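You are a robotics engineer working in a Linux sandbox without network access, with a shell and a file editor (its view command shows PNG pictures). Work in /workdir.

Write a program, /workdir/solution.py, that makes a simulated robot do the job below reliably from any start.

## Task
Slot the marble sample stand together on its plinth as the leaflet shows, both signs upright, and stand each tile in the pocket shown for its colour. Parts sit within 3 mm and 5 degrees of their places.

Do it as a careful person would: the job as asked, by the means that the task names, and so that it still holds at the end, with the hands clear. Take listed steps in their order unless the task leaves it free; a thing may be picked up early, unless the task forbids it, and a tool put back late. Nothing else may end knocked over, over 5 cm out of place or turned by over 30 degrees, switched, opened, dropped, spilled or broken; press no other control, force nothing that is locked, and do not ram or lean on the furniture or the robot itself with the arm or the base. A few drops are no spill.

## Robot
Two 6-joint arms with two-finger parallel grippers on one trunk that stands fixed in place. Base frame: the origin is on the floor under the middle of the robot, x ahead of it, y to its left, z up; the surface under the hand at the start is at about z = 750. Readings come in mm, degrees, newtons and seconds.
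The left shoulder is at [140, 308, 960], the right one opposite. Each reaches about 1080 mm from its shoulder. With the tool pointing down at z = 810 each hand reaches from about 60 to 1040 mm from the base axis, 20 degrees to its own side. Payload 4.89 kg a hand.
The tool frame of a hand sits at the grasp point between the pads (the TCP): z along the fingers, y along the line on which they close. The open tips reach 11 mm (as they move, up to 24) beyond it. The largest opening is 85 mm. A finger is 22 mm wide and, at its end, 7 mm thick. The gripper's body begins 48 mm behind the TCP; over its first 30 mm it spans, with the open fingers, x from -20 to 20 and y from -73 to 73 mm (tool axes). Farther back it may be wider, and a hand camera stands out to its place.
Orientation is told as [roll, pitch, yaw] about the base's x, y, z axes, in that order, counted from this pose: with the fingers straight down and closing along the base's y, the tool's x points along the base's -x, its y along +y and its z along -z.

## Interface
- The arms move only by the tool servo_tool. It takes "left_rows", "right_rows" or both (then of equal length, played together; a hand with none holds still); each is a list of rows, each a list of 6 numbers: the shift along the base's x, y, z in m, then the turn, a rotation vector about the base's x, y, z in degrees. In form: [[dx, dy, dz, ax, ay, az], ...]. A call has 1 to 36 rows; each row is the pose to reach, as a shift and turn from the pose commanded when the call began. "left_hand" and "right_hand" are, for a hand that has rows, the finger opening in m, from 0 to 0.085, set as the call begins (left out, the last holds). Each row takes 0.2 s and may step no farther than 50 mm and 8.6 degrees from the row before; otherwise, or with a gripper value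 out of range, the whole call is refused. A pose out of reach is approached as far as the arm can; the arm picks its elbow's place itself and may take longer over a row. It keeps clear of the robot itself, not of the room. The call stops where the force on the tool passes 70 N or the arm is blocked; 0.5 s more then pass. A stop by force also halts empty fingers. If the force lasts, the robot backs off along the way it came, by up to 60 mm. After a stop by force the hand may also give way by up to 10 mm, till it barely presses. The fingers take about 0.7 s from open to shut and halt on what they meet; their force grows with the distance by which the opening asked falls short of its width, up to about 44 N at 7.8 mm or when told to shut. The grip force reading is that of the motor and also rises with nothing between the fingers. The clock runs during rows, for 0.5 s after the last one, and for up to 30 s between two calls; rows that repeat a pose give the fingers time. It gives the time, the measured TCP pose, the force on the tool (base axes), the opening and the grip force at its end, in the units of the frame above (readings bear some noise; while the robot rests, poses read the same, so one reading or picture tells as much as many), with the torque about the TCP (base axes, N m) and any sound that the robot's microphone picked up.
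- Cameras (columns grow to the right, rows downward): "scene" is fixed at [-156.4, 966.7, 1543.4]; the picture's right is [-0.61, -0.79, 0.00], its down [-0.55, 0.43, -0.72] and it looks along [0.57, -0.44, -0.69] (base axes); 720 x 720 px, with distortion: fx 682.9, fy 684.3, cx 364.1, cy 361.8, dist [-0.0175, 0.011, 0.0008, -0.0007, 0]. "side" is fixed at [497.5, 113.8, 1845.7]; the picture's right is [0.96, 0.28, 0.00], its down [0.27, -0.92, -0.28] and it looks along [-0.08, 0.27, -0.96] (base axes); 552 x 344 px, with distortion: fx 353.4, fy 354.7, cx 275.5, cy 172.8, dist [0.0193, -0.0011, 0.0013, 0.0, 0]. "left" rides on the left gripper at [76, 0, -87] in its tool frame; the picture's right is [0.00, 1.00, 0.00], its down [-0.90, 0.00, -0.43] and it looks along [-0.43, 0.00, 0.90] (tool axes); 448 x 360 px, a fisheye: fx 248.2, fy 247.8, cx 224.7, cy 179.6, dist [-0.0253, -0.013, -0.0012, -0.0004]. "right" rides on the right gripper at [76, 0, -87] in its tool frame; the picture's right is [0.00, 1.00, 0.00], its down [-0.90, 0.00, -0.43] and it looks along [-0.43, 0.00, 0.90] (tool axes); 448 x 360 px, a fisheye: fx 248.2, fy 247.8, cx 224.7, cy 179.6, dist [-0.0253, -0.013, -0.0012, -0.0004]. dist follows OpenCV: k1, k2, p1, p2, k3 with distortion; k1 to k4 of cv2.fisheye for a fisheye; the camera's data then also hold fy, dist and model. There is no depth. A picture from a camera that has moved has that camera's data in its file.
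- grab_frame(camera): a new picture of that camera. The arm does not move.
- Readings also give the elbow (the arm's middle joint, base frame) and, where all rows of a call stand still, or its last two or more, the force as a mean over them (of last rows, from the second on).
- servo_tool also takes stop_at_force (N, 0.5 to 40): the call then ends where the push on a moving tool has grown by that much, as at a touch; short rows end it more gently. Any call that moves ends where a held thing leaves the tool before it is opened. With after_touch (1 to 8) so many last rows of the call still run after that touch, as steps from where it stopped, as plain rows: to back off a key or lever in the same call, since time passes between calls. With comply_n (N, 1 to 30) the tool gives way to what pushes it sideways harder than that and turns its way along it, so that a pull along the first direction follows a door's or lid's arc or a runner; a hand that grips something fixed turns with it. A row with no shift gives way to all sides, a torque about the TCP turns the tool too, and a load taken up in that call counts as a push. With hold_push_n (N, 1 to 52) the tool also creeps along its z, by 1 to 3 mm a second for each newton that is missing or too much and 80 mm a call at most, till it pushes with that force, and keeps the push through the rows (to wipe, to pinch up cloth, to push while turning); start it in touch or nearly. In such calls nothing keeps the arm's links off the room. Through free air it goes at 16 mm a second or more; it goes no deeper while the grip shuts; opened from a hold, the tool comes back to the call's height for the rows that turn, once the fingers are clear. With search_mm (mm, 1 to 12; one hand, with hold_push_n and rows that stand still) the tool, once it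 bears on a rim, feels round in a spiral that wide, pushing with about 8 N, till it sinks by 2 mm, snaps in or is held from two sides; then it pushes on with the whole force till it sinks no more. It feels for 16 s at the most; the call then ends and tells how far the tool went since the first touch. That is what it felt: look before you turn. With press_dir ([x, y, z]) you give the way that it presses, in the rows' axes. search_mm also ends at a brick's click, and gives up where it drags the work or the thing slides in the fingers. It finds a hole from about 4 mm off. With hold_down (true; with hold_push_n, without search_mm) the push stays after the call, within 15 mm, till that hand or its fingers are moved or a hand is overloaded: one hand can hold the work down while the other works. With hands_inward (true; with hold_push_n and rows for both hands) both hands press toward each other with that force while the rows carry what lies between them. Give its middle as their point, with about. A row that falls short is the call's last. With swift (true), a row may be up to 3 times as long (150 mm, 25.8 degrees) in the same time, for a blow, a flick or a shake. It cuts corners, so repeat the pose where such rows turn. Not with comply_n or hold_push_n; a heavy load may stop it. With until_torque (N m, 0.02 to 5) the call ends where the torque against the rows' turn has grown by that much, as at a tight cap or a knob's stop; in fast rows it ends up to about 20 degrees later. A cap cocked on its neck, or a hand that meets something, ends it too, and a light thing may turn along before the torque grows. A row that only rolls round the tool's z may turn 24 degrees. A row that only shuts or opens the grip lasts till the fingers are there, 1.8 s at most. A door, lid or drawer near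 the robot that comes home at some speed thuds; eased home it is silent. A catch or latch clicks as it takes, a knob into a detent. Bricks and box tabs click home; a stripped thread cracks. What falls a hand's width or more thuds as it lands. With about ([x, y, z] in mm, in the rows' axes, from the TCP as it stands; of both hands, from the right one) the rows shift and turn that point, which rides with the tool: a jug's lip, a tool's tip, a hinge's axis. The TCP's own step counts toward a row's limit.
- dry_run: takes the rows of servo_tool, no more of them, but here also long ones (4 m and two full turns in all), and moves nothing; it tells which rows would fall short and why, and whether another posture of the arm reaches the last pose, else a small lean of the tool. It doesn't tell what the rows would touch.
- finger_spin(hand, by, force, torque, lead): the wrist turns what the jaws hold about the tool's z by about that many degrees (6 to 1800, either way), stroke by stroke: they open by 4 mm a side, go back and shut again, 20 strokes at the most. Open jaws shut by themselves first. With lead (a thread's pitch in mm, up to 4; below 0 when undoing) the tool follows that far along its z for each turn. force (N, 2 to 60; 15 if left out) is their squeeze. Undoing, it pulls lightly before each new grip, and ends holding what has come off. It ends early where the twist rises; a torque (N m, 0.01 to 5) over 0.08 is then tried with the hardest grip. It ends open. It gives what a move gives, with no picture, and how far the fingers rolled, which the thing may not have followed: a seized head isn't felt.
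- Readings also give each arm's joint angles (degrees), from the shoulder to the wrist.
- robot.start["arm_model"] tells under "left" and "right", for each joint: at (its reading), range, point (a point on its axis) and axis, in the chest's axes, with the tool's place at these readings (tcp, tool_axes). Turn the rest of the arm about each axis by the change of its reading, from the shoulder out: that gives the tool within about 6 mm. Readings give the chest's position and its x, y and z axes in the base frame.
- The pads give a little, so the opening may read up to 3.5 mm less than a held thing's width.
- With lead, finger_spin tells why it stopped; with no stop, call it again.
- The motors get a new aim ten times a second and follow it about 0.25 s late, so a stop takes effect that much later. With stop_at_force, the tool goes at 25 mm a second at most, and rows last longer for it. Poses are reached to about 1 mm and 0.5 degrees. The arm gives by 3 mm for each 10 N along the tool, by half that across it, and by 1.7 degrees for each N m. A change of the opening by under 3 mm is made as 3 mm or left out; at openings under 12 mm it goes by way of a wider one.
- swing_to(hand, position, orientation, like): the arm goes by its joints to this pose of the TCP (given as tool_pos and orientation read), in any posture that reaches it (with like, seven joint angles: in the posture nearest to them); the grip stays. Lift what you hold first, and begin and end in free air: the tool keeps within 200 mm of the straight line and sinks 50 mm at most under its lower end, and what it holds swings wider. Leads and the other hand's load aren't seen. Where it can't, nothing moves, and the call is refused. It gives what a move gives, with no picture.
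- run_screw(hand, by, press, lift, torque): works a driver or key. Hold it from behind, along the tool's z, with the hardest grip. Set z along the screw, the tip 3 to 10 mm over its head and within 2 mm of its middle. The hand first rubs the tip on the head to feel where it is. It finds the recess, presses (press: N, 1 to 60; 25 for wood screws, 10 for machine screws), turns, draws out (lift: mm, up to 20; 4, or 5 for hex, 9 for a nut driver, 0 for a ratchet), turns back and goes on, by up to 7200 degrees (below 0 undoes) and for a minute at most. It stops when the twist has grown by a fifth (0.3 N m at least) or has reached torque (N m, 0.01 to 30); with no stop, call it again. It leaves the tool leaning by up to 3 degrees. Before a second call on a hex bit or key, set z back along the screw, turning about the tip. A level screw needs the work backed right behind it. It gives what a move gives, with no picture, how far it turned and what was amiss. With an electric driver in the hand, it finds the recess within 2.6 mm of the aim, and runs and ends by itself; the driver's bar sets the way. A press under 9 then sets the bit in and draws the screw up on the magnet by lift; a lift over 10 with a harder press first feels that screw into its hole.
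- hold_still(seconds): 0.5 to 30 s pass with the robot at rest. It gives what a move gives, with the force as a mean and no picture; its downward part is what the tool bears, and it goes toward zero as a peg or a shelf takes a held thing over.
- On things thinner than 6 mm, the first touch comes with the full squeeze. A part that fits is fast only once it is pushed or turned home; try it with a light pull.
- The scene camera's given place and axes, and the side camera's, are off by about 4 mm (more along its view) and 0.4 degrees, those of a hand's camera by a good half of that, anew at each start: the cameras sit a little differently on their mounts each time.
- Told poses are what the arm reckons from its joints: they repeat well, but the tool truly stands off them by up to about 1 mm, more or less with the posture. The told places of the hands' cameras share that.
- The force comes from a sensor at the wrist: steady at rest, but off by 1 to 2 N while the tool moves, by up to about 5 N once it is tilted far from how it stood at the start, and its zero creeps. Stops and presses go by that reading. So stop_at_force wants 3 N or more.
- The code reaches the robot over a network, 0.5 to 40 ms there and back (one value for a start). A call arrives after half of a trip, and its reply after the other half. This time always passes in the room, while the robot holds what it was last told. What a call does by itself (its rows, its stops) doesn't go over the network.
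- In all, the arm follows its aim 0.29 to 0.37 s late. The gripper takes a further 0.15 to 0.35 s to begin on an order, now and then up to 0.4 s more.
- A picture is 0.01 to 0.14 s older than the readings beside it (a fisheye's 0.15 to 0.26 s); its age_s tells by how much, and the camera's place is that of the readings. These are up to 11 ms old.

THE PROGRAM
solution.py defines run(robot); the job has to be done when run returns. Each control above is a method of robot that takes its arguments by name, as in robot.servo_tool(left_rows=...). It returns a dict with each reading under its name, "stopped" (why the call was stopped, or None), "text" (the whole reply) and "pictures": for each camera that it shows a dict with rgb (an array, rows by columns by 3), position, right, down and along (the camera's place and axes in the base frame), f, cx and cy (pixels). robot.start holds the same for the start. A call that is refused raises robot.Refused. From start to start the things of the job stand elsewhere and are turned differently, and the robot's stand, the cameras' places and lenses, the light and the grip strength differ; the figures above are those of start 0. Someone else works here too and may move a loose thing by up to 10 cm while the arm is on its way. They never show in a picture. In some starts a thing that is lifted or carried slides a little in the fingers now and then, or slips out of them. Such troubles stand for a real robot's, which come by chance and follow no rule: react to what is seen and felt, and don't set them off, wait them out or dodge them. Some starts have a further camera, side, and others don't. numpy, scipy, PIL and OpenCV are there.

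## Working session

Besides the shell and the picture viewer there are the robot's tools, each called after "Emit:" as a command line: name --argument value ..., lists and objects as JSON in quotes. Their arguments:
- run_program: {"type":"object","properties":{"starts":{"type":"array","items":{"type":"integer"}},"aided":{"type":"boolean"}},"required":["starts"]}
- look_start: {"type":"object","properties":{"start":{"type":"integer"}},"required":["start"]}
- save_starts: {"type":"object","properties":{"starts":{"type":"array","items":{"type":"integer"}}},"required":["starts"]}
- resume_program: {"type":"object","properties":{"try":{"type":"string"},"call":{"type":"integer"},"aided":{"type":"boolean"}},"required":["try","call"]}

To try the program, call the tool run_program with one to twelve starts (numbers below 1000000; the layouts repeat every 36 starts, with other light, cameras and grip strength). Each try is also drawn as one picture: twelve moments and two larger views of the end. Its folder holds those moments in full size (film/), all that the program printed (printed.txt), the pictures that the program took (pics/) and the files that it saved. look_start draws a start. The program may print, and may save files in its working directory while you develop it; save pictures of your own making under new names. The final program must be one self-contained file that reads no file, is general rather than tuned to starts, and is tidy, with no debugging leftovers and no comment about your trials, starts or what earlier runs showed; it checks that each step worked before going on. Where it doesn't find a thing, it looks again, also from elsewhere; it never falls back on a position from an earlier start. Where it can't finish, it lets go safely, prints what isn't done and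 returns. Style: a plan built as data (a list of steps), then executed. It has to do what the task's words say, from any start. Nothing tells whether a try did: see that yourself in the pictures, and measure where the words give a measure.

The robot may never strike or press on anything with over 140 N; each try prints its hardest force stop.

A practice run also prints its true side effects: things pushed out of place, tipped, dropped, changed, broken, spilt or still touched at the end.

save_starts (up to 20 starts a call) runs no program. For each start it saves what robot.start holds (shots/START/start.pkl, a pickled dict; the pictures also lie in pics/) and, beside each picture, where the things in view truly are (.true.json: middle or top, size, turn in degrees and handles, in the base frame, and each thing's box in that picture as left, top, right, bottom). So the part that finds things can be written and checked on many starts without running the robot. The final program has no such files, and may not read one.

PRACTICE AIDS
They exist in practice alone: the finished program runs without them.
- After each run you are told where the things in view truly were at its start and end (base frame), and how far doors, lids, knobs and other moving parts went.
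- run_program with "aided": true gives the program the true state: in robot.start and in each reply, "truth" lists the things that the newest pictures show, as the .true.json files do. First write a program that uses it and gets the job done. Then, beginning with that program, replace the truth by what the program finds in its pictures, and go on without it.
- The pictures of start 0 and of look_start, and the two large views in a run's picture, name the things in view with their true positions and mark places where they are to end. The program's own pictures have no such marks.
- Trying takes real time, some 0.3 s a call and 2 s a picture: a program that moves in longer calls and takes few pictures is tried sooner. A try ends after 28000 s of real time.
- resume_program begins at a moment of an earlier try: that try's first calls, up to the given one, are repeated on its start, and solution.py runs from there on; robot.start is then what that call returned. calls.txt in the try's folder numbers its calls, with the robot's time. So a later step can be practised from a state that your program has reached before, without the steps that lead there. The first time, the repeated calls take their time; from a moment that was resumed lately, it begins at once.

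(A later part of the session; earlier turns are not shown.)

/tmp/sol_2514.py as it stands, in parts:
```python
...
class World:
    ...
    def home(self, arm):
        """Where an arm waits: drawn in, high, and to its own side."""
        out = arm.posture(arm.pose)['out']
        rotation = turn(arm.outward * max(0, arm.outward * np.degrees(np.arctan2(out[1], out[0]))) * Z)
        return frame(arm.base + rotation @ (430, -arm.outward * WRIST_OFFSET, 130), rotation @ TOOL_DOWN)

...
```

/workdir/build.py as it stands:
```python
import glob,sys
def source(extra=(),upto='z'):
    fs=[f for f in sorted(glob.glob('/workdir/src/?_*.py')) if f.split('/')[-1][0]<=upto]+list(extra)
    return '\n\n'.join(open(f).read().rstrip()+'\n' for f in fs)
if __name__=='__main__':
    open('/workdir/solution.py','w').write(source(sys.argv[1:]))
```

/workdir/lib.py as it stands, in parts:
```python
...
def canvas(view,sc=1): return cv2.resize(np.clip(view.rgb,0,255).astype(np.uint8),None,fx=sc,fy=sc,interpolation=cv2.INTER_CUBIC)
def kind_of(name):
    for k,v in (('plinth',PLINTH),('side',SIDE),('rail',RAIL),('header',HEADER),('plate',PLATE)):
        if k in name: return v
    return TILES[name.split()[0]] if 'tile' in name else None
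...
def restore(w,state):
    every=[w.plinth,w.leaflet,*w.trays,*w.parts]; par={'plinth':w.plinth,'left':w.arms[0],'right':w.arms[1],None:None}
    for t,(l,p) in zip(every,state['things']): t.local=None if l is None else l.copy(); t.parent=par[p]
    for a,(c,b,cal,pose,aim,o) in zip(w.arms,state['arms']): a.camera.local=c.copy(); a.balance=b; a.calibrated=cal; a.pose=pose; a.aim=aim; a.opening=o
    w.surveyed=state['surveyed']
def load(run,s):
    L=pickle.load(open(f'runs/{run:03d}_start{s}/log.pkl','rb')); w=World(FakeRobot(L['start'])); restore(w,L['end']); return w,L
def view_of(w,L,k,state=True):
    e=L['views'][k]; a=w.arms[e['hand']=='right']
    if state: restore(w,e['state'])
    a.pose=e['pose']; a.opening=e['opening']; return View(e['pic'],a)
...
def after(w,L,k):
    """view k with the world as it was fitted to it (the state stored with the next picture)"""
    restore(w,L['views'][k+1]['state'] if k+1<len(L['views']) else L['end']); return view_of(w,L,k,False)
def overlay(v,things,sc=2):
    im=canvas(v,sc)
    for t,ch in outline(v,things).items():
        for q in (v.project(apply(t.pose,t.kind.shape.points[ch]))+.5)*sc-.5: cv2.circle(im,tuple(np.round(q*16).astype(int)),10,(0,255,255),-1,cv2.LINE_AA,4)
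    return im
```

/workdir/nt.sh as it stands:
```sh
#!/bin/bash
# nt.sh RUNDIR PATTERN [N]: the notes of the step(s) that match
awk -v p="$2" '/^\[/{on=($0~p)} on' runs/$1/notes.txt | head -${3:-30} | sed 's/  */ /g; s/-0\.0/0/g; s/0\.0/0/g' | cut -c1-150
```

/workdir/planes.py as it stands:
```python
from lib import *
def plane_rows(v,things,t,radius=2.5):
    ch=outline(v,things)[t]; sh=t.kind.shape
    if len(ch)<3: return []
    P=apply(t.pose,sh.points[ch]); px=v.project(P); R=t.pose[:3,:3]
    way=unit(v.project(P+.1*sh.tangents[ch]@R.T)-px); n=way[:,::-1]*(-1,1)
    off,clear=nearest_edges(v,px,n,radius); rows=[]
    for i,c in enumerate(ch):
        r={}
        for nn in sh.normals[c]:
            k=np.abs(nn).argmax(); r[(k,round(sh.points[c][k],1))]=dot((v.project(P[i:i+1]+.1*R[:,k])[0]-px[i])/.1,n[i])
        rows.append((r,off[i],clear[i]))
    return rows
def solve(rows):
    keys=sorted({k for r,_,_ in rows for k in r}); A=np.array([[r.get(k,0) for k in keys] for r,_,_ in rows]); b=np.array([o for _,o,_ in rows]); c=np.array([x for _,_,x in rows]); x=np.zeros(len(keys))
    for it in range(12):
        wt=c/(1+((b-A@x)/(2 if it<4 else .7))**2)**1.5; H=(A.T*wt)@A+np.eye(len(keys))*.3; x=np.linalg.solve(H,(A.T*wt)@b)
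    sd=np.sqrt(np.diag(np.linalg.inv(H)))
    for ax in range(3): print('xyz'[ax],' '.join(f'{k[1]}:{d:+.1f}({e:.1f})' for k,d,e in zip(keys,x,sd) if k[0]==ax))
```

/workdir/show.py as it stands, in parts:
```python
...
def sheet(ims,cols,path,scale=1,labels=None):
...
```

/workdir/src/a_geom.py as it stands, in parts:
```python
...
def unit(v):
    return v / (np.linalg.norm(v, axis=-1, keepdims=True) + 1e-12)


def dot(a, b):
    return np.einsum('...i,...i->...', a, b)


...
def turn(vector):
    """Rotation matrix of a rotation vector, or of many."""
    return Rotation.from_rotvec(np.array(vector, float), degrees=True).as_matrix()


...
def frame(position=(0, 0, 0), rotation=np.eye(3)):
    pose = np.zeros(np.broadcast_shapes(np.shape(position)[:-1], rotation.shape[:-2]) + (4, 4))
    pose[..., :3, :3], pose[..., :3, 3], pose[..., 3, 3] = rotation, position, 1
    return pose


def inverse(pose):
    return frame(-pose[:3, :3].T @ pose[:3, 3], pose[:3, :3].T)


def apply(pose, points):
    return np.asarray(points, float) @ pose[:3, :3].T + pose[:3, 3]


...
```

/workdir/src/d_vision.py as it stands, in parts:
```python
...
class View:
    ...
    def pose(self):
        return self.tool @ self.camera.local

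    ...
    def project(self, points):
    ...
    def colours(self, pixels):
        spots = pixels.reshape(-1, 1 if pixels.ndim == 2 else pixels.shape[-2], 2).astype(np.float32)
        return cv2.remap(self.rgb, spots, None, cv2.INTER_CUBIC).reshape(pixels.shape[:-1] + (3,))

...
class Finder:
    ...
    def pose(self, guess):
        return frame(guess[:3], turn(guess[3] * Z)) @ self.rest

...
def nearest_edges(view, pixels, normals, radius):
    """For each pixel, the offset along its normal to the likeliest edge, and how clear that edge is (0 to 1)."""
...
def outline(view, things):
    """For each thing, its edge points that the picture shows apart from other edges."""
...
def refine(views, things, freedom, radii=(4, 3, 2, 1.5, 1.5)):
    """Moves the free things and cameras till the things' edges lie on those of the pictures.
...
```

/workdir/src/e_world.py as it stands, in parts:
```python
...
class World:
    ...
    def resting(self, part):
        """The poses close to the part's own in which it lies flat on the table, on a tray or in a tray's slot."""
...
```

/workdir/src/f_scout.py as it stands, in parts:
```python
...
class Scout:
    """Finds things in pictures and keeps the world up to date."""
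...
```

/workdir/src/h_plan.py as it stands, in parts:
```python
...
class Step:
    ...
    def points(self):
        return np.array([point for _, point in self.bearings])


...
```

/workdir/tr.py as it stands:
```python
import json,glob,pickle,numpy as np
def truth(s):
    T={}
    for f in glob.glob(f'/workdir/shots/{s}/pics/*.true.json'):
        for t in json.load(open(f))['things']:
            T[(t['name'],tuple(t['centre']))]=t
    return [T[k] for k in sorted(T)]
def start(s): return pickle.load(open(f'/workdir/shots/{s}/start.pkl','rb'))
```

View /workdir/v/a.png

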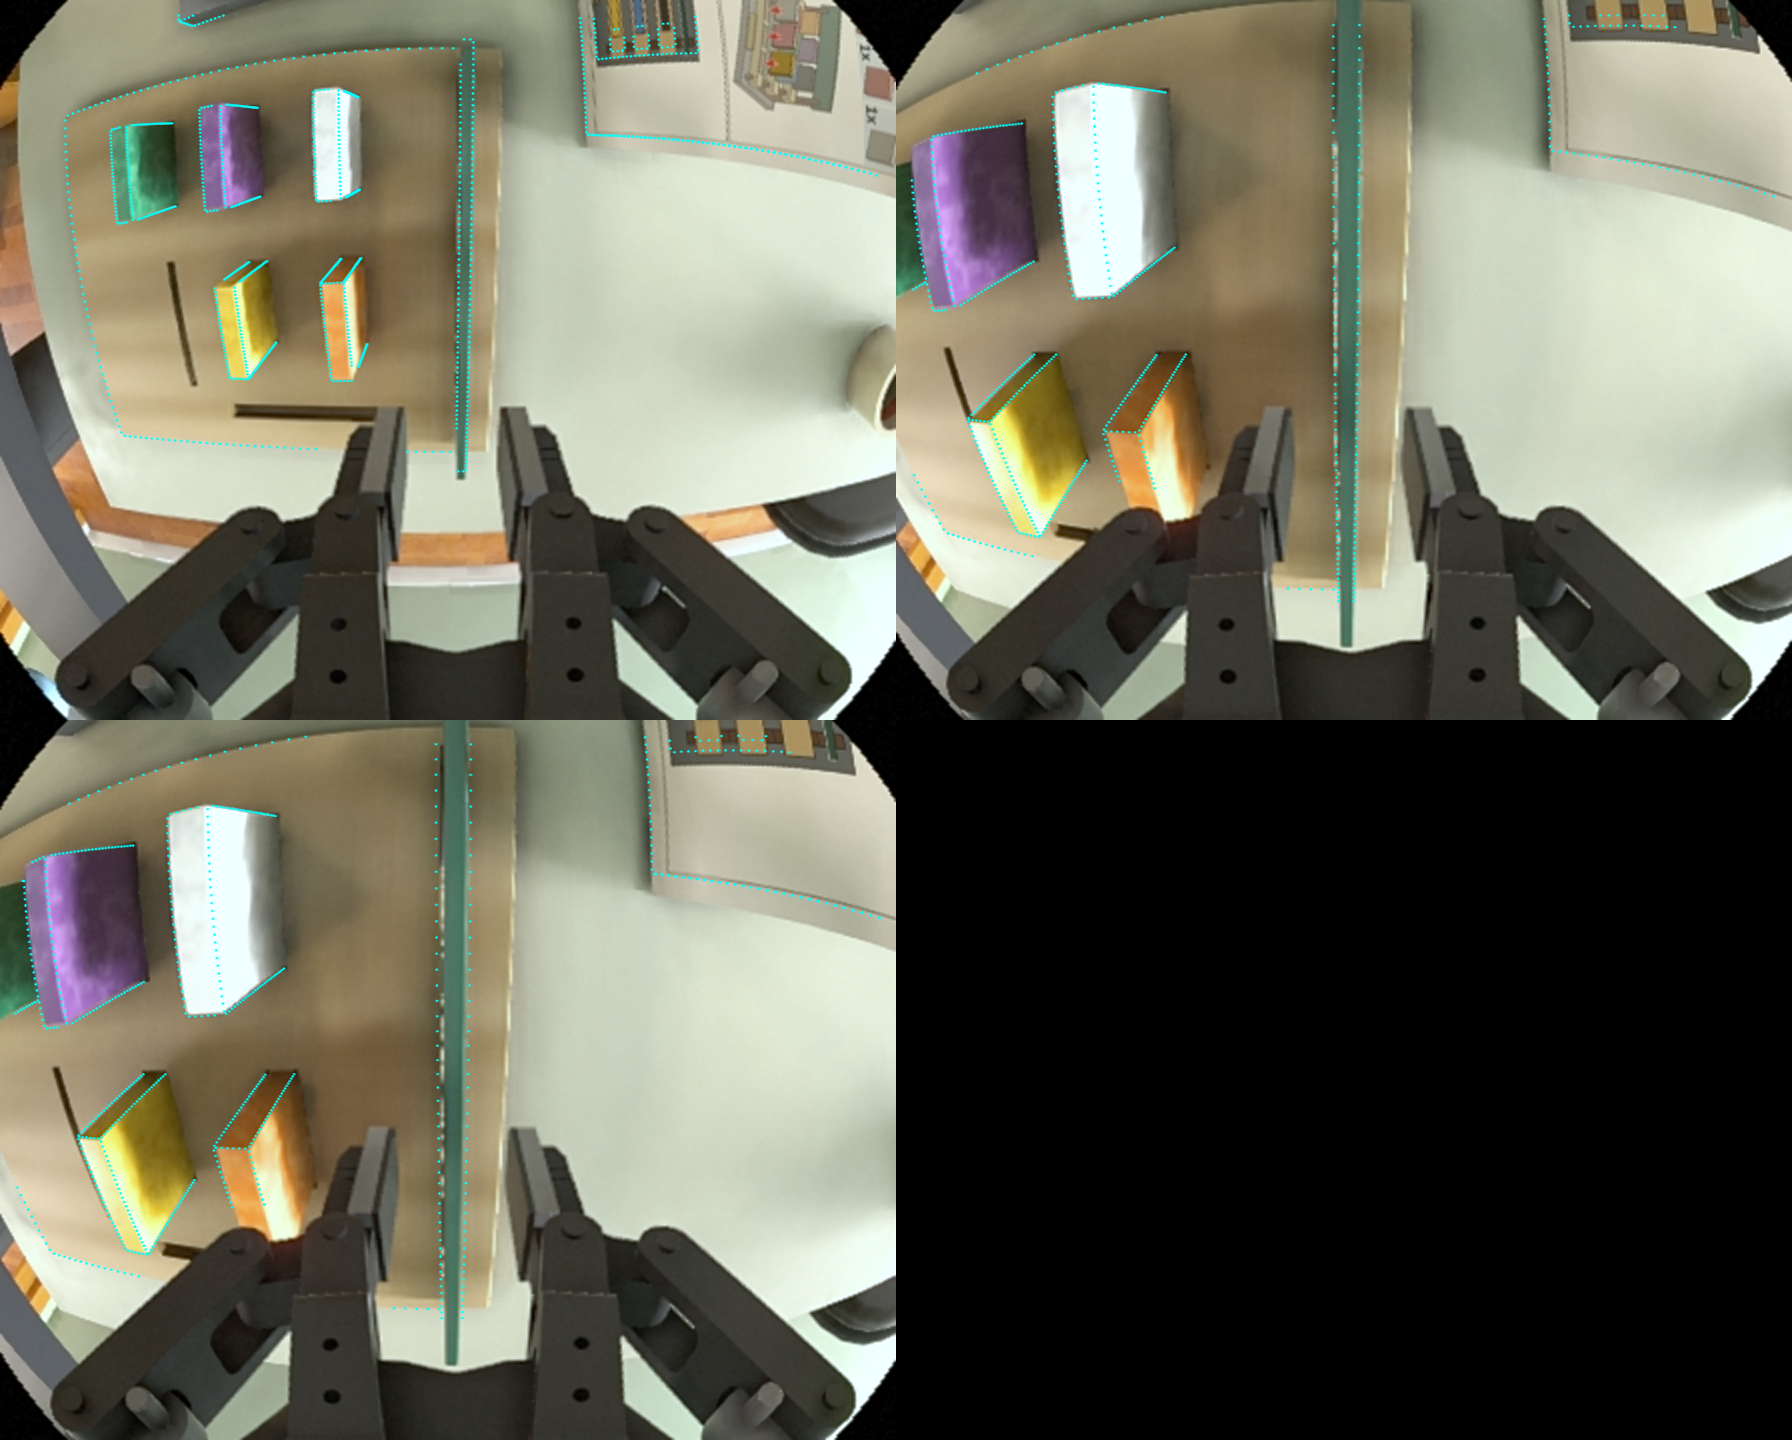

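```bash
cd /workdir && ./nt.sh 012_start1 'blue' 14; ./nt.sh 012_start1 'green' 10; ./nt.sh 012_start1 'side' 40; cat > _a.py <<'E'
from lib import *
w,L=load(12,17)
for k in range(4,16):
    restore(w,L['views'][k]['state']); h=w.parts[1]
    if h.known: print(k,(h.centre-(611,197,779)))
E
python _a.py
```

```text
[477s #291 v90] the blue tile l final c1.3 w54 drop0 tip (0 3.0 30) way (0 0.5 -0.9)
 [480s #293 v91] confirm 0.73 (0.1 -1.5 -2.5)(-3.3 -0.5 0.4) z0.8 tilt3.3
 [481s #295 v92] confirm 0.73 (-0.4 2.2 1.1)(2.6 0.6 0.1) z2.2 tilt0.8
 [487s #298 v92] held w54.0 F (-0.2 0.2 -2.4)
 [491s #300 v93] measure held 0.76/532 (-1.0 -0.4 -0.6)(0.2 -0.3 0) plinth 0.38/147 (-0.9 -0.8 0.2)(0 0.1 0.1)
 [492s #302 v94] measure held 0.78/548 (0.2 -0.1 -0.1)(-0.1 -0.2 0.1) plinth 0.38/630 (-0.1 0.2 0.2)(0.1 -0.1 0)
 [494s #303 v94] give 0 F (0.1 -0.1 0) M (-0.2 0.4 -0.3) at (-0.2 0 12.2 -0.2 -0.1 12.1)
 [497s #304 v94] give 1.2 F (-0.3 0.1 4.0) M (-0.4 0.3 -0.1) at (-0.1 0.3 1.7 -0.1 0.3 1.6)
 [497s #305 v95] measure held 0.80/401 (-0.7 0.1 0.8)(-0.2 -0.4 0) plinth 0.55/777 (-0.3 -0.3 0.2)(-0.2 0.1 0)
 [501s #308 v96] seated True 0.79 (0 0.2 1.0)(-0.3 -0.1 0.8) -> (0.6 2.5 0)(0 0 0.2)
[501s #308 v96] the green tile r final c4.6 w54 drop8 tip (0 3.0 48.0) way (0 0 -1.0)
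 [510s #312 v97] confirm 0.68 (0.3 -3.2 -3.2)(-4.8 -0.2 -0.3) z0 tilt4.8
 [512s #314 v98] confirm 0.72 (0.3 -0.7 -0.2)(-0.7 -0.2 -0.1) z-0.3 tilt5.6
 [516s #317 v98] held w54.0 F (-0.3 -0.4 -2.8)
 [524s #320 v99] measure held 0.71/196 (0.3 0 0.2)(0.1 -2.8 0) plinth 0.66/99 (0.6 -1.0 -0.4)(-0.2 -0.1 -0.1)
 [525s #322 v100] measure held 0.85/379 (0 0 -0.7)(0 -2.4 0) plinth 0.55/390 (0.3 0.5 0)(0.1 0 0)
 [527s #323 v100] give 0.2 F (0.7 0.7 0.3) M (-0.9 1.1 0.2) at (-0.5 0.3 12.2 -0.5 0.3 12.0)
 [529s #324 v100] give 0.4 F (1.2 0.8 0.8) M (-1.6 1.6 0.3) at (-0.3 0.2 8.4 -0.3 0.2 8.2)
 [529s #325 v101] measure held 0.89/326 (0 0.1 -0.4)(-0.2 1.8 0) plinth 0.68/399 (0 -0.3 0.4)(-0.1 0 0)
 [532s #328 v102] seated True 0.67 (-0.8 -1.2 0.2)(-1.4 0.7 0.5) -> (0.1 0.1 0)(0 0 0.1)
[116s #56 v18] the left side r final c0.2 w10 drop0 tip (0 26.0 50) way (0 0.1 -1.0)
 [121s #58 v19] confirm 0.59 (1.1 -0.4 0.1)(0 0 0.7) z3.9 tilt0
 [122s #60 v20] confirm 0.60 (0.1 0.1 0)(0 0 0.2) z3.9 tilt0
 [130s #63 v20] held w10.1 F (0.3 -0.8 -1.9)
 [135s #65 v21] measure held 0.71/528 (-0.3 0 0.9)(-0.1 -0.5 0.2) plinth 0.82/724 (0.3 0.3 -1.0)(0 -0.1 0)
 [137s #67 v22] measure held 0.62/559 (-0.3 0.1 0)(-0.1 1.1 0.1) plinth 0.69/792 (-0.5 0 0.6)(0 0 0.1)
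 [139s #68 v22] give 0.4 F (0.4 0.8 0.8) M (0.6 0.1 -0.7) at (-0.2 -0.5 9.1 -0.1 -0.5 8.9)
 [141s #69 v22] give 1.5 F (1.1 -0.3 3.9) M (0.4 1.5 -0.4) at (0 -0.8 0.8 0 -0.8 0.2)
 [141s #70 v23] measure held 0.68/513 (-0.1 0 0)(0.1 0.6 -0.2) plinth 0.58/697 (0.7 -0.1 -0.1)(0 0 -0.1)
 [146s #73 v24] seated True 0.61 (-0.5 -1.0 -0.5)(-0.6 0.3 1.1) -> (0 -0.2 0)(0 0 0)
[146s #73 v24] the right side l final c1.9 w10 drop0 tip (0 0 30) way (0 0.6 -0.8)
 [153s #76 v25] confirm 0.72 (-0.3 -0.2 0)(0 0 -0.4) z3.8 tilt0
 [155s #78 v26] confirm 0.74 (0 0 -0.1)(0 0 0) z3.7 tilt0
 [164s #81 v26] held w10.1 F (-0.9 0.7 -2.7)
 [168s #83 v27] measure held 0.69/561 (-1.6 -0.3 1.8)(0 -0.4 0.1) plinth 0.75/471 (0.2 -0.8 0.7)(0 -0.1 0)
 [170s #85 v28] measure held 0.67/536 (0 0 0.6)(0 -1.0 0) plinth 0.69/945 (-0.4 0.4 0.2)(0 0 0)
 [172s #86 v28] give 0.6 F (0.2 0.2 1.9) M (0 0.5 -0.2) at (0.5 0.1 9.9 0.2 0.1 9.7)
 [174s #87 v28] give 3.5 F (0.2 -1.2 11.3) M (-0.2 1.3 -0.8) at (0.1 0.8 5.0 -0.1 0.8 5.9)
 [174s #88 v29] measure held 0.63/411 (-2.7 0 0.5)(0 1.9 0) plinth 0.61/875 (-0.2 -0.2 0.1)(0.2 0 0)
[178s #90 v29] the right side l final c0.8 w10 drop0 tip (-0.3 -4.8 29.6) way (0 0.6 -0.8)
 [179s #92 v30] measure held 0.65/469 (0.5 0 -0.8)(0 0.6 0) plinth 0.78/893 (0.2 0.2 -0.3)(-0.1 0 0.1)
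 [181s #94 v31] measure held 0.68/451 (0.1 0 -0.2)(0 0.1 0) plinth 0.71/902 (-0.1 0.2 0.3)(0 0.1 0)
 [182s #95 v31] give 0.2 F (-0.4 -1.6 0.2) M (0.9 0.2 0.7) at (-0.3 0.1 9.4 0 0.1 9.6)
 [185s #96 v31] give 3.9 F (-0.7 -2.4 12.8) M (0.5 -0.1 0.8) at (-0.1 1.1 5.7 0.1 1.1 7.2)
 [185s #97 v32] measure held 0.64/420 (-0.9 0 0.4)(0 1.1 -0.1) plinth 0.65/955 (0.2 -0.4 -0.1)(0.1 0 0)
[188s #99 v32] the right side l final c0.9 w10 drop0 tip (-0.3 -4.1 29.5) way (0 0.6 -0.8)
 [190s #101 v33] measure held 0.71/469 (-0.2 0 0.2)(0.1 0.7 0) plinth 0.72/911 (0 0.3 -0.2)(0 0 0)
 [191s #103 v34] measure held 0.72/463 (0 0 0)(0 0.1 0) plinth 0.73/944 (0.1 0.3 0)(0.1 0 0)
 [193s #104 v34] give -0.1 F (0.2 0.2 -0.7) M (-0.5 -0.2 -0.4) at (0 0.3 8.9 0.3 0.3 8.6)
 [195s #105 v34] give 3.9 F (2.5 -1.5 12.2) M (-0.9 -0.5 -0.3) at (-0.2 1.1 6.0 0 1.1 7.1)
 [195s #106 v35] measure held 0.65/425 (-1.3 -0.1 -1.4)(0 1.0 0.1) plinth 0.62/915 (-0.3 -0.4 0)(0.1 0 0)
[199s #108 v35] the right side l final c1.0 w10 drop0 tip (-0.3 -3.9 28.1) way (0 0.7 -0.7)
 [200s #110 v36] measure held 0.69/487 (0.3 0 -0.3)(0.1 0.3 0) plinth 0.67/936 (0.2 0 0.1)(-0.1 0 -0.1)
 [201s #112 v37] measure held 0.71/498 (-0.1 0 0.2)(0.1 0 0) plinth 0.62/923 (0 -0.1 0.1)(0 0 -0.1)
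 [203s #113 v37] give 0.3 F (0.3 0.6 0.9) M (-0.1 0.8 -0.5) at (-0.1 0.3 9.3 0.3 0.3 9.2)
 [205s #114 v37] give 5.0 F (-0.5 -0.6 16.1) M (-1.0 0.2 -0.1) at (-0.2 1.3 7.1 0.3 1.3 8.6)
 [205s #115 v38] measure held 0.64/436 (-0.6 0 0.2)(0 2.1 -0.2) plinth 0.65/929 (-0.1 0.2 -0.3)(0 0 0.1)
[209s #117 v38] the right side l final c1.1 w10 drop0 tip (-0.3 -3.4 28.6) way (0 0.7 -0.7)
 [210s #119 v39] measure held 0.72/459 (-0.1 0.1 0.5)(0 0.3 0) plinth 0.70/919 (0.1 -0.2 0.3)(0 0 0)
 [211s #121 v40] measure held 0.69/482 (0.2 0 0)(0.1 0.3 -0.1) plinth 0.68/954 (0 0.1 -0.1)(0.1 0 0)
6 [-7.3  -3.6   6.85]
7 [-7.3  -3.6   6.85]
8 [-7.35 -3.25  7.83]
9 [-7.35 -3.25  7.83]
10 [-7.35 -3.25  7.83]
11 [-7.35 -3.25  7.83]
12 [-7.35 -3.25  7.83]
13 [-7.35 -3.25  7.83]
14 [-7.35 -3.25  7.83]
15 [-7.35 -3.25  7.83]
```

```bash
cd /workdir && cat > _a.py <<'E'
from lib import *
w,L=load(12,1); ims=[]; S=Scout(w)
for k,name in ((91,'blue'),(97,'green'),(98,'green')):
    v=view_of(w,L,k); p=[p for p in w.parts if p.name.startswith(name)][0]
    print(p.centre,[np.round(apply(inverse(t.pose),p.centre)) for t in w.trays if t.known],[np.round(r[:3,3]) for r in w.resting(p)])
    v0=v.rgb; v.rgb=255*(v0/255)**.7; a=overlay(v,[p],4); c=(v.project(p.centre)*4).astype(int); 
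    v=after(w,L,k); v.rgb=255*(v0/255)**.7; b=overlay(v,[p],4)
    cut=lambda im: cv2.getRectSubPix(im,(620,520),(float(c[0]),float(c[1])))
    ims+= [cut(a),cut(b)]
sheet(ims[::2]+ims[1::2],3,'v/a.png')
print([ (t['name'],t['centre']) for t in tr.truth(1) if 'blue' in t['name'] or 'green' in t['name']])
E
python _a.py
```

```text
[988.93 102.85 783.89] [array([611., -35.,  34.]), array([-19.,  71.,  34.])] [array([989., 103., 754.]), array([989., 103., 762.])]
[ 535.66 -197.1   783.9 ] [array([74., 54., 34.]), array([510., -51.,  34.])] [array([ 536., -197.,  754.]), array([ 536., -197.,  762.])]
[ 536.29 -197.44  780.54] [array([75., 54., 31.]), array([510., -50.,  31.])] [array([ 534., -196.,  754.])]
[('blue marble tile', [989.0, 103.0, 784.0]), ('green marble tile', [536.0, -196.0, 784.0])]
```

View /workdir/v/a.png

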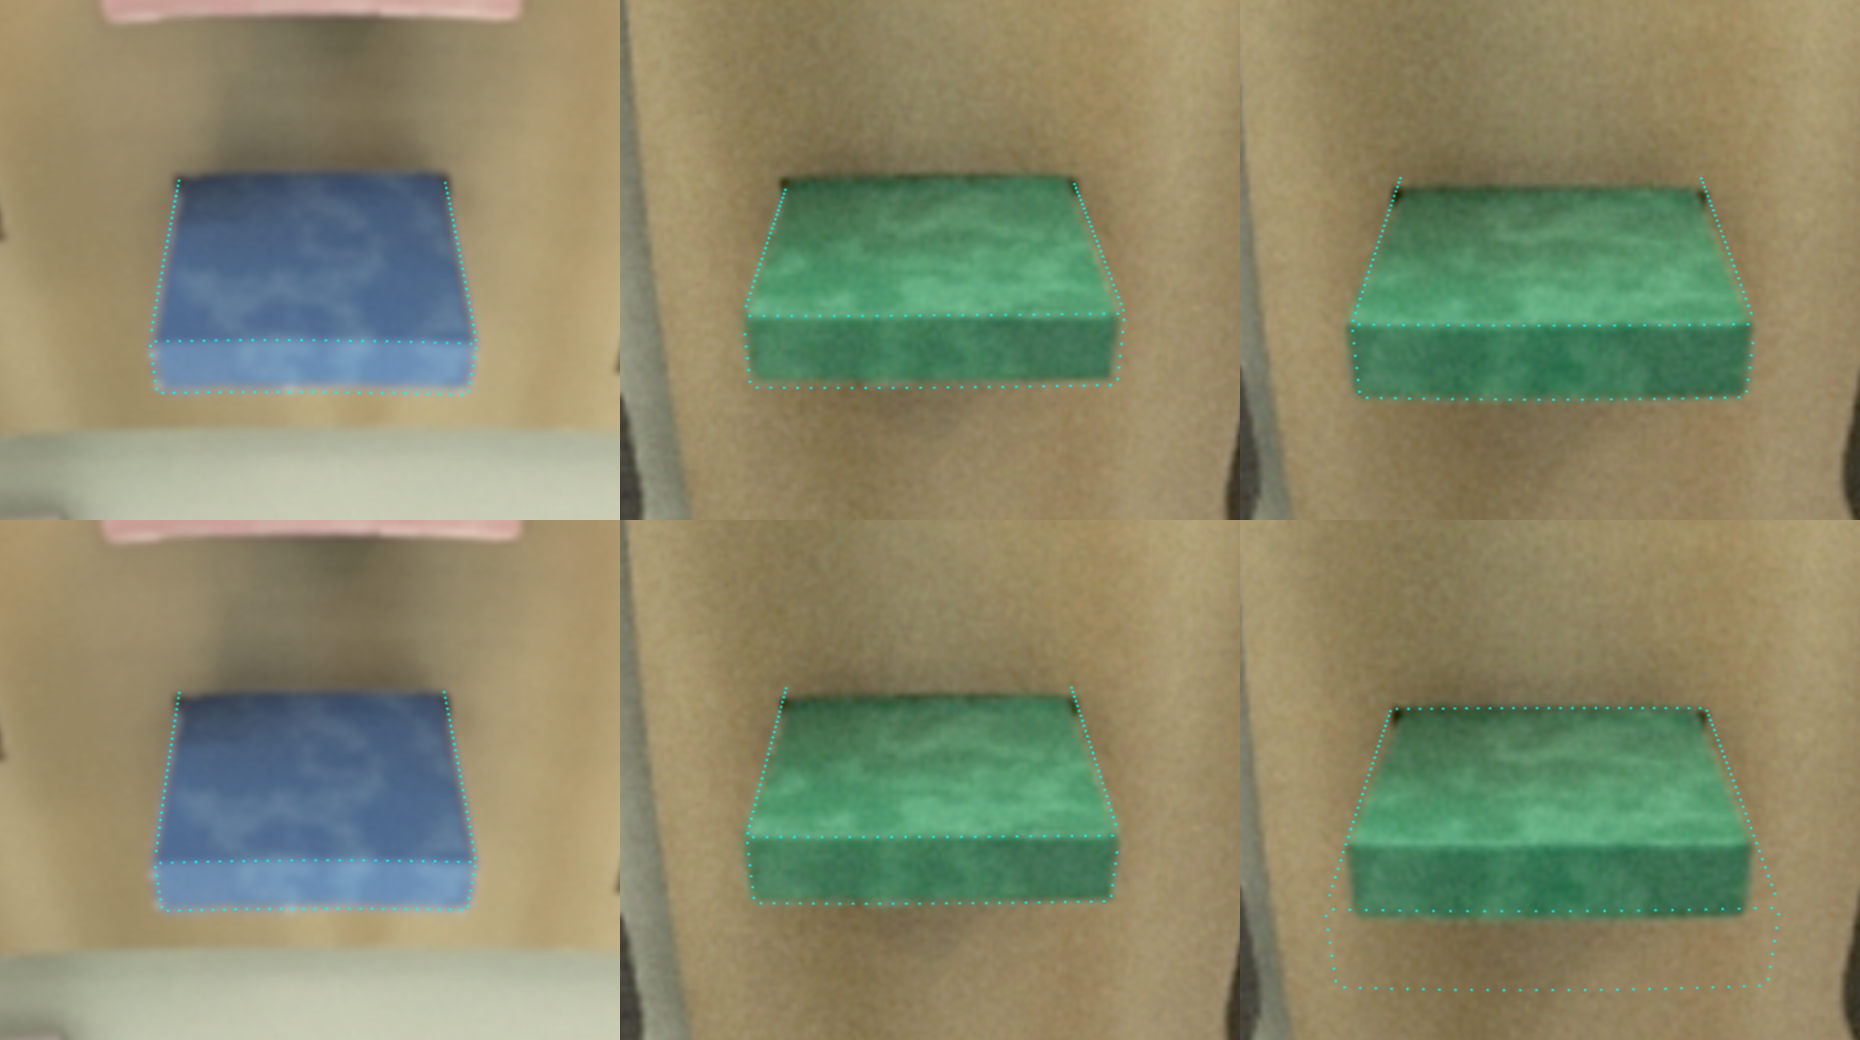

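```bash
cd /workdir && cat > _a.py <<'E'
from lib import *
from planes import *
w,L=load(12,1); S=Scout(w)
np.set_printoptions(precision=0)
for k,name in ((91,'blue'),(97,'green')):
    v=view_of(w,L,k); p=[p for p in w.parts if p.name.startswith(name)][0]
    sg=np.sign(apply(inverse(p.pose),v.eye)[1])
    for lab,P,t in (('left',[(-27,6*sg,z) for z in range(25,50)],Z),('right',[(27,6*sg,z) for z in range(25,50)],Z),('far',[(x,-6*sg,60) for x in range(-20,20)],X)):
        P=apply(p.pose,P); px=v.project(P); way=unit(v.project(P+p.pose[:3,:3]@t*.1)-px); n=way[:,::-1]*(-1,1); n*=np.sign(dot(n,px-v.project(p.centre)))[:,None]
        st=np.arange(-4,4.1,.5); prof=v.colours(px[:,None]+st[:,None]*n[:,None]).mean(0); print(name,lab,'off',round(float(np.median(nearest_edges(v,px,n,3)[0])),2),'mm/px',round(np.linalg.norm(P[0]-v.eye)/248,2)); print(prof.T)
E
python _a.py
```

```text
blue left off -0.17 mm/px 0.78
[[ 53.  53.  53.  54.  58.  65.  77.  91. 106. 119. 128. 134. 137. 139. 139. 140. 140.]
 [ 76.  76.  75.  74.  74.  78.  84.  93. 103. 110. 116. 119. 120. 121. 121. 121. 122.]
 [106. 105. 103. 100.  97.  95.  94.  95.  95.  94.  92.  89.  86.  84.  83.  83.  83.]]
blue right off -0.98 mm/px 0.78
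[[ 50.  50.  52.  56.  64.  74.  85.  94. 102. 106. 109. 111. 113. 114. 115. 116. 116.]
 [ 74.  73.  73.  74.  78.  83.  89.  94.  96.  97.  97.  97.  98.  98.  99.  99. 100.]
 [108. 106. 104. 103. 102. 101.  98.  94.  88.  81.  74.  70.  67.  66.  66.  66.  66.]]
blue far off -1.37 mm/px 0.7
[[ 80.  82.  87.  94. 104. 116. 128. 137. 144. 149. 151. 153. 153. 154. 154. 154. 154.]
 [116. 116. 117. 119. 122. 127. 131. 133. 134. 135. 135. 134. 134. 134. 134. 134. 134.]
 [156. 154. 150. 146. 140. 134. 127. 118. 110. 102.  96.  92.  90.  89.  88.  88.  88.]]
green left off -1.11 mm/px 0.7
[[ 55.  56.  60.  68.  78.  87.  95.  99. 103. 106. 109. 111. 112. 112. 111. 112. 114.]
 [122. 121. 120. 119. 118. 116. 110. 103.  96.  93.  92.  92.  92.  92.  91.  92.  94.]
 [ 75.  75.  74.  75.  75.  74.  70.  64.  60.  58.  57.  57.  57.  56.  55.  55.  57.]]
green right off -0.34 mm/px 0.69
[[ 46.  47.  48.  50.  54.  59.  67.  77.  87.  95.  99. 102. 105. 107. 108. 109. 109.]
 [103. 103. 103. 102. 101. 100.  99.  99.  98.  96.  93.  90.  89.  89.  89.  89.  91.]
 [ 63.  64.  64.  63.  62.  61.  61.  61.  61.  60.  57.  55.  55.  55.  55.  55.  55.]]
green far off -1.27 mm/px 0.59
[[39. 41. 43. 48. 56. 68. 79. 88. 91. 94. 96. 97. 98. 99. 99. 99. 99.]
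 [91. 90. 88. 87. 87. 88. 89. 88. 85. 83. 83. 83. 83. 83. 83. 83. 83.]
 [57. 56. 55. 54. 55. 56. 58. 57. 55. 52. 51. 51. 52. 52. 52. 52. 51.]]
```

```bash
cd /workdir && cat > _a.py <<'E'
from lib import *
import collections
R=collections.defaultdict(list)
for s in (1,17):
    w,L=load(12,s); restore(w,L['views'][14]['state']); home={p:p.local.copy() for p in w.parts}
    for p in w.parts[7:]:
        home[p][2,3]+=784-apply(home[p],p.kind.shape.centre)[2]
    for k in range(len(L['views'])):
        v=view_of(w,L,k)
        if not w.surveyed: continue
        tiles=[p for p in w.parts[7:] if p.known and p.parent is None]
        for p in tiles: p.local=home[p]
        out=outline(v,w.things)
        for p in tiles:
            ch=out[p]; sh=p.kind.shape; offs=[]
            if len(ch)<20: continue
            for sg in (-1,1):
                c=ch[(sh.points[ch,0]*sg>26.9)]
                if len(c)<8: break
                P=apply(p.pose,sh.points[c]); sil=~(dot(sh.normals[c],((v.eye-P)@p.pose[:3,:3])[:,None])>0).all(1); c=c[sil]; P=P[sil]
                if len(c)<8: break
                px=v.project(P); way=unit(v.project(P+.1*sh.tangents[c]@p.pose[:3,:3].T)-px); n=way[:,::-1]*(-1,1)
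                g=dot((v.project(P+.1*sg*p.pose[:3,0])-px)/.1,n); o,cl=nearest_edges(v,px,n*np.sign(g)[:,None],3)
                offs.append((np.median(o),np.median(np.abs(g))))
            if len(offs)==2 and min(offs[0][1],offs[1][1])>.5: R[s,p.name].append((np.mean([o[1] for o in offs]),offs[0][0]/offs[0][1]+offs[1][0]/offs[1][1]))
for k,r in R.items():
    r=np.array(sorted(r)); print(k,' '.join(f'{a:.1f}:{b:+.1f}' for a,b in r[np.linspace(0,len(r)-1,min(9,len(r))).astype(int)]))
E
python _a.py
```

```text
(1, 'orange tile') 0.7:-0.9 0.7:-1.8 0.7:-0.9 0.9:-0.4 1.1:-1.3 1.5:-0.9
(1, 'red tile') 0.8:-0.9 0.8:-0.9 1.2:-0.9 1.2:-1.0 1.6:-1.0 1.7:-1.0
(1, 'pink tile') 0.8:-2.3 0.8:-2.5 0.9:-1.4 0.9:-1.5 0.9:-1.6 1.0:-1.6 1.5:-1.2 1.6:-0.7 1.9:-1.3
(1, 'blue tile') 0.9:-0.9 0.9:-1.5 0.9:-1.5 0.9:+0.9 1.0:-0.8 1.0:-0.8 1.3:-0.8 1.7:-0.8
(1, 'white tile') 0.6:-2.5 0.7:-2.2 0.7:-1.5 0.8:-1.7 0.9:-1.7 1.0:-1.3 1.3:-0.0 1.4:-1.0 1.5:-0.1
(1, 'purple tile') 0.8:-2.1 1.0:-0.4 1.0:-2.0 1.2:-0.9 1.3:-1.1 1.4:-0.9 1.5:-1.2
(1, 'black tile') 1.3:-1.1 1.5:-1.2 1.5:-1.3 1.6:-1.2
(1, 'yellow tile') 0.7:-2.4 0.9:-2.4 0.9:-2.2 0.9:-1.7 1.0:-2.0 1.1:-1.2 1.3:-1.4 1.6:-1.1
(1, 'green tile') 1.0:-0.9 1.2:-0.9 1.3:-0.9 1.4:-0.9 1.5:-1.1
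(17, 'orange tile') 0.6:-3.1 0.7:-2.3 0.7:-2.0
(17, 'red tile') 0.6:-1.8 0.7:-1.4 0.7:-1.2 0.9:-2.2 0.9:-2.1
(17, 'blue tile') 0.7:-1.4 0.7:-1.3
(17, 'white tile') 0.8:-1.3 0.8:-1.9 0.8:-1.9 0.8:-1.6 0.9:-1.3 1.5:-1.2 1.6:-1.0
(17, 'pink tile') 1.1:-1.0 1.2:-1.1 1.2:-1.0 1.4:-0.9
(17, 'purple tile') 0.8:-1.3 0.9:-0.6 1.4:-1.1 1.4:-0.9
(17, 'yellow tile') 0.6:-1.2 0.9:-1.4 0.9:-1.4
(17, 'green tile') 0.8:-0.5
```

```bash
cd /workdir && cat > _a.py <<'E'
from lib import *
from planes import *
import collections
for s in (1,17):
    w,L=load(12,s); restore(w,L['views'][14]['state']); T=tr.truth(s); home={}
    for p in w.parts:
        c=[x for x in T if kind_of(x['name']) is p.kind]
        if not c: home[p]=p.local.copy(); continue
        x=min(c,key=lambda x:np.linalg.norm(p.centre-x['centre'])); yaw=np.degrees(np.arctan2(*p.local[1::-1,0])); home[p]=frame((0,0,0),turn(yaw*Z)); home[p][:3,3]=x['centre']-apply(home[p],p.kind.shape.centre)
    R=collections.defaultdict(list)
    for k in range(len(L['views'])):
        v=view_of(w,L,k)
        if not w.surveyed: continue
        parts=[p for p in w.parts if p.known and p.parent is None]
        for p in parts: p.local=home[p]
        near=[p for p in parts if np.linalg.norm(p.centre-v.eye)<260]
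        if not near: continue
        r=refine([v],w.things,{p:np.array([1,1,.01,.01,.01,.5]) for p in near},(2,1.5,1.5))
        for p in near:
            if r[p][1]>100 and r[p][0]>.4:
                R[p.name.split()[-1]]+=[(a,b,c*.1) for a,b,c in plane_rows(v,w.things,p,2)]
    for k,r in R.items(): print(s,k,len(r)); solve(r)
E
python _a.py
```

```text
1 side 703
x -5.0:+0.0(0.2) 5.0:-0.0(0.2)
y -62.5:-0.1(0.9) -55.6:+0.2(0.9) -32.4:+0.0(1.1) -26.0:+0.3(0.8) -19.6:-0.1(0.9) 3.6:-0.2(1.2) 10.0:-0.0(0.9) 16.4:-0.4(1.2) 39.6:+0.1(1.4) 44.5:-0.2(1.0) 49.9:-0.4(1.3) 57.1:-0.5(1.2) 62.5:-0.3(1.2)
z 24.0:+0.1(1.8) 32.0:+0.0(1.6) 48.0:-0.1(1.7) 56.0:-0.1(1.3) 72.0:-0.0(1.8) 80.0:-0.1(1.2) 150.0:-0.5(0.6)
1 plate 104
x -45.0:-0.0(1.5) 45.0:-0.1(1.7)
y -2.5:-0.0(0.3) 2.5:+0.1(0.3)
z 26.0:-0.1(1.7)
1 rail 1990
x -122.0:+0.4(0.4) -93.6:-0.1(0.5) -38.4:+0.3(0.5) -27.6:-0.2(0.4) 27.6:+0.1(0.4) 38.4:-0.1(0.4) 93.6:+0.1(0.5) 122.0:-0.3(1.0)
y -11.0:-0.0(0.1) -6.6:+0.1(0.1) 6.6:+0.0(0.1) 11.0:-0.0(0.1)
z 25.0:+0.0(0.2)
1 tile 12160
x -27.0:+0.1(0.1) 27.0:-0.1(0.1)
y -6.0:+0.2(0.1) 6.0:-0.3(0.1)
z 60.0:-0.2(0.1)
1 sign 297
x -122.0:+0.1(1.7)
y -3.0:+0.0(0.2) 3.0:-0.1(0.2)
z 50.0:-0.1(1.6)
17 side 837
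x -5.0:+0.0(0.2) 5.0:-0.0(0.2)
y -62.5:+0.3(0.6) -55.6:+0.4(0.8) -32.4:+0.2(0.9) -26.0:+0.2(0.7) -19.6:+0.0(0.8) 3.6:+0.0(0.9) 10.0:-0.0(0.8) 16.4:-0.1(0.9) 39.6:+0.2(1.2) 44.5:+0.1(0.9) 49.9:-0.5(1.1) 57.1:-0.1(1.1) 62.5:-0.1(1.0)
z 24.0:+0.0(1.5) 32.0:-0.1(1.5) 48.0:-0.1(1.3) 56.0:-0.2(1.2) 72.0:-0.1(1.6) 80.0:+0.0(1.0) 150.0:-0.3(0.8)
17 tile 3541
x -27.0:+0.1(0.1) 27.0:-0.2(0.1)
y -6.0:+0.1(0.1) 6.0:-0.3(0.1)
z 60.0:-0.2(0.1)
17 rail 2198
x -122.0:+0.5(0.6) -93.6:-0.1(0.7) -38.4:+0.3(0.4) -27.6:-0.2(0.4) 27.6:+0.1(0.4) 38.4:-0.1(0.4) 93.6:+0.2(0.4) 122.0:-0.0(0.4)
y -11.0:+0.0(0.1) -6.6:-0.1(0.1) 6.6:+0.1(0.1) 11.0:-0.0(0.1)
z 25.0:+0.0(0.2)
17 sign 264
x 
y -3.0:+0.0(0.2) 3.0:-0.1(0.2)
z 50.0:-0.0(1.8)
```

```bash
cd /workdir && cat > _a.py <<'E'
from lib import *
w,L=load(12,1); ims=[]
for k in (70,94,100,76):
    v=after(w,L,k); p=[p for p in w.parts if p.parent in w.arms][0]; v.rgb=255*(v.rgb/255)**.8
    a=canvas(v,6); P=apply(p.pose,p.kind.shape.corners)
    for q in (v.project(P)+.5)*6-.5: cv2.circle(a,tuple(np.round(q).astype(int)),2,(255,0,0),-1)
    c=v.project(p.centre)*6; ims.append(cv2.getRectSubPix(a,(1000,700),(float(c[0]),float(c[1]))))
sheet(ims,2,'v/a.png')
E
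python _a.py
```

```text
(no output)
```

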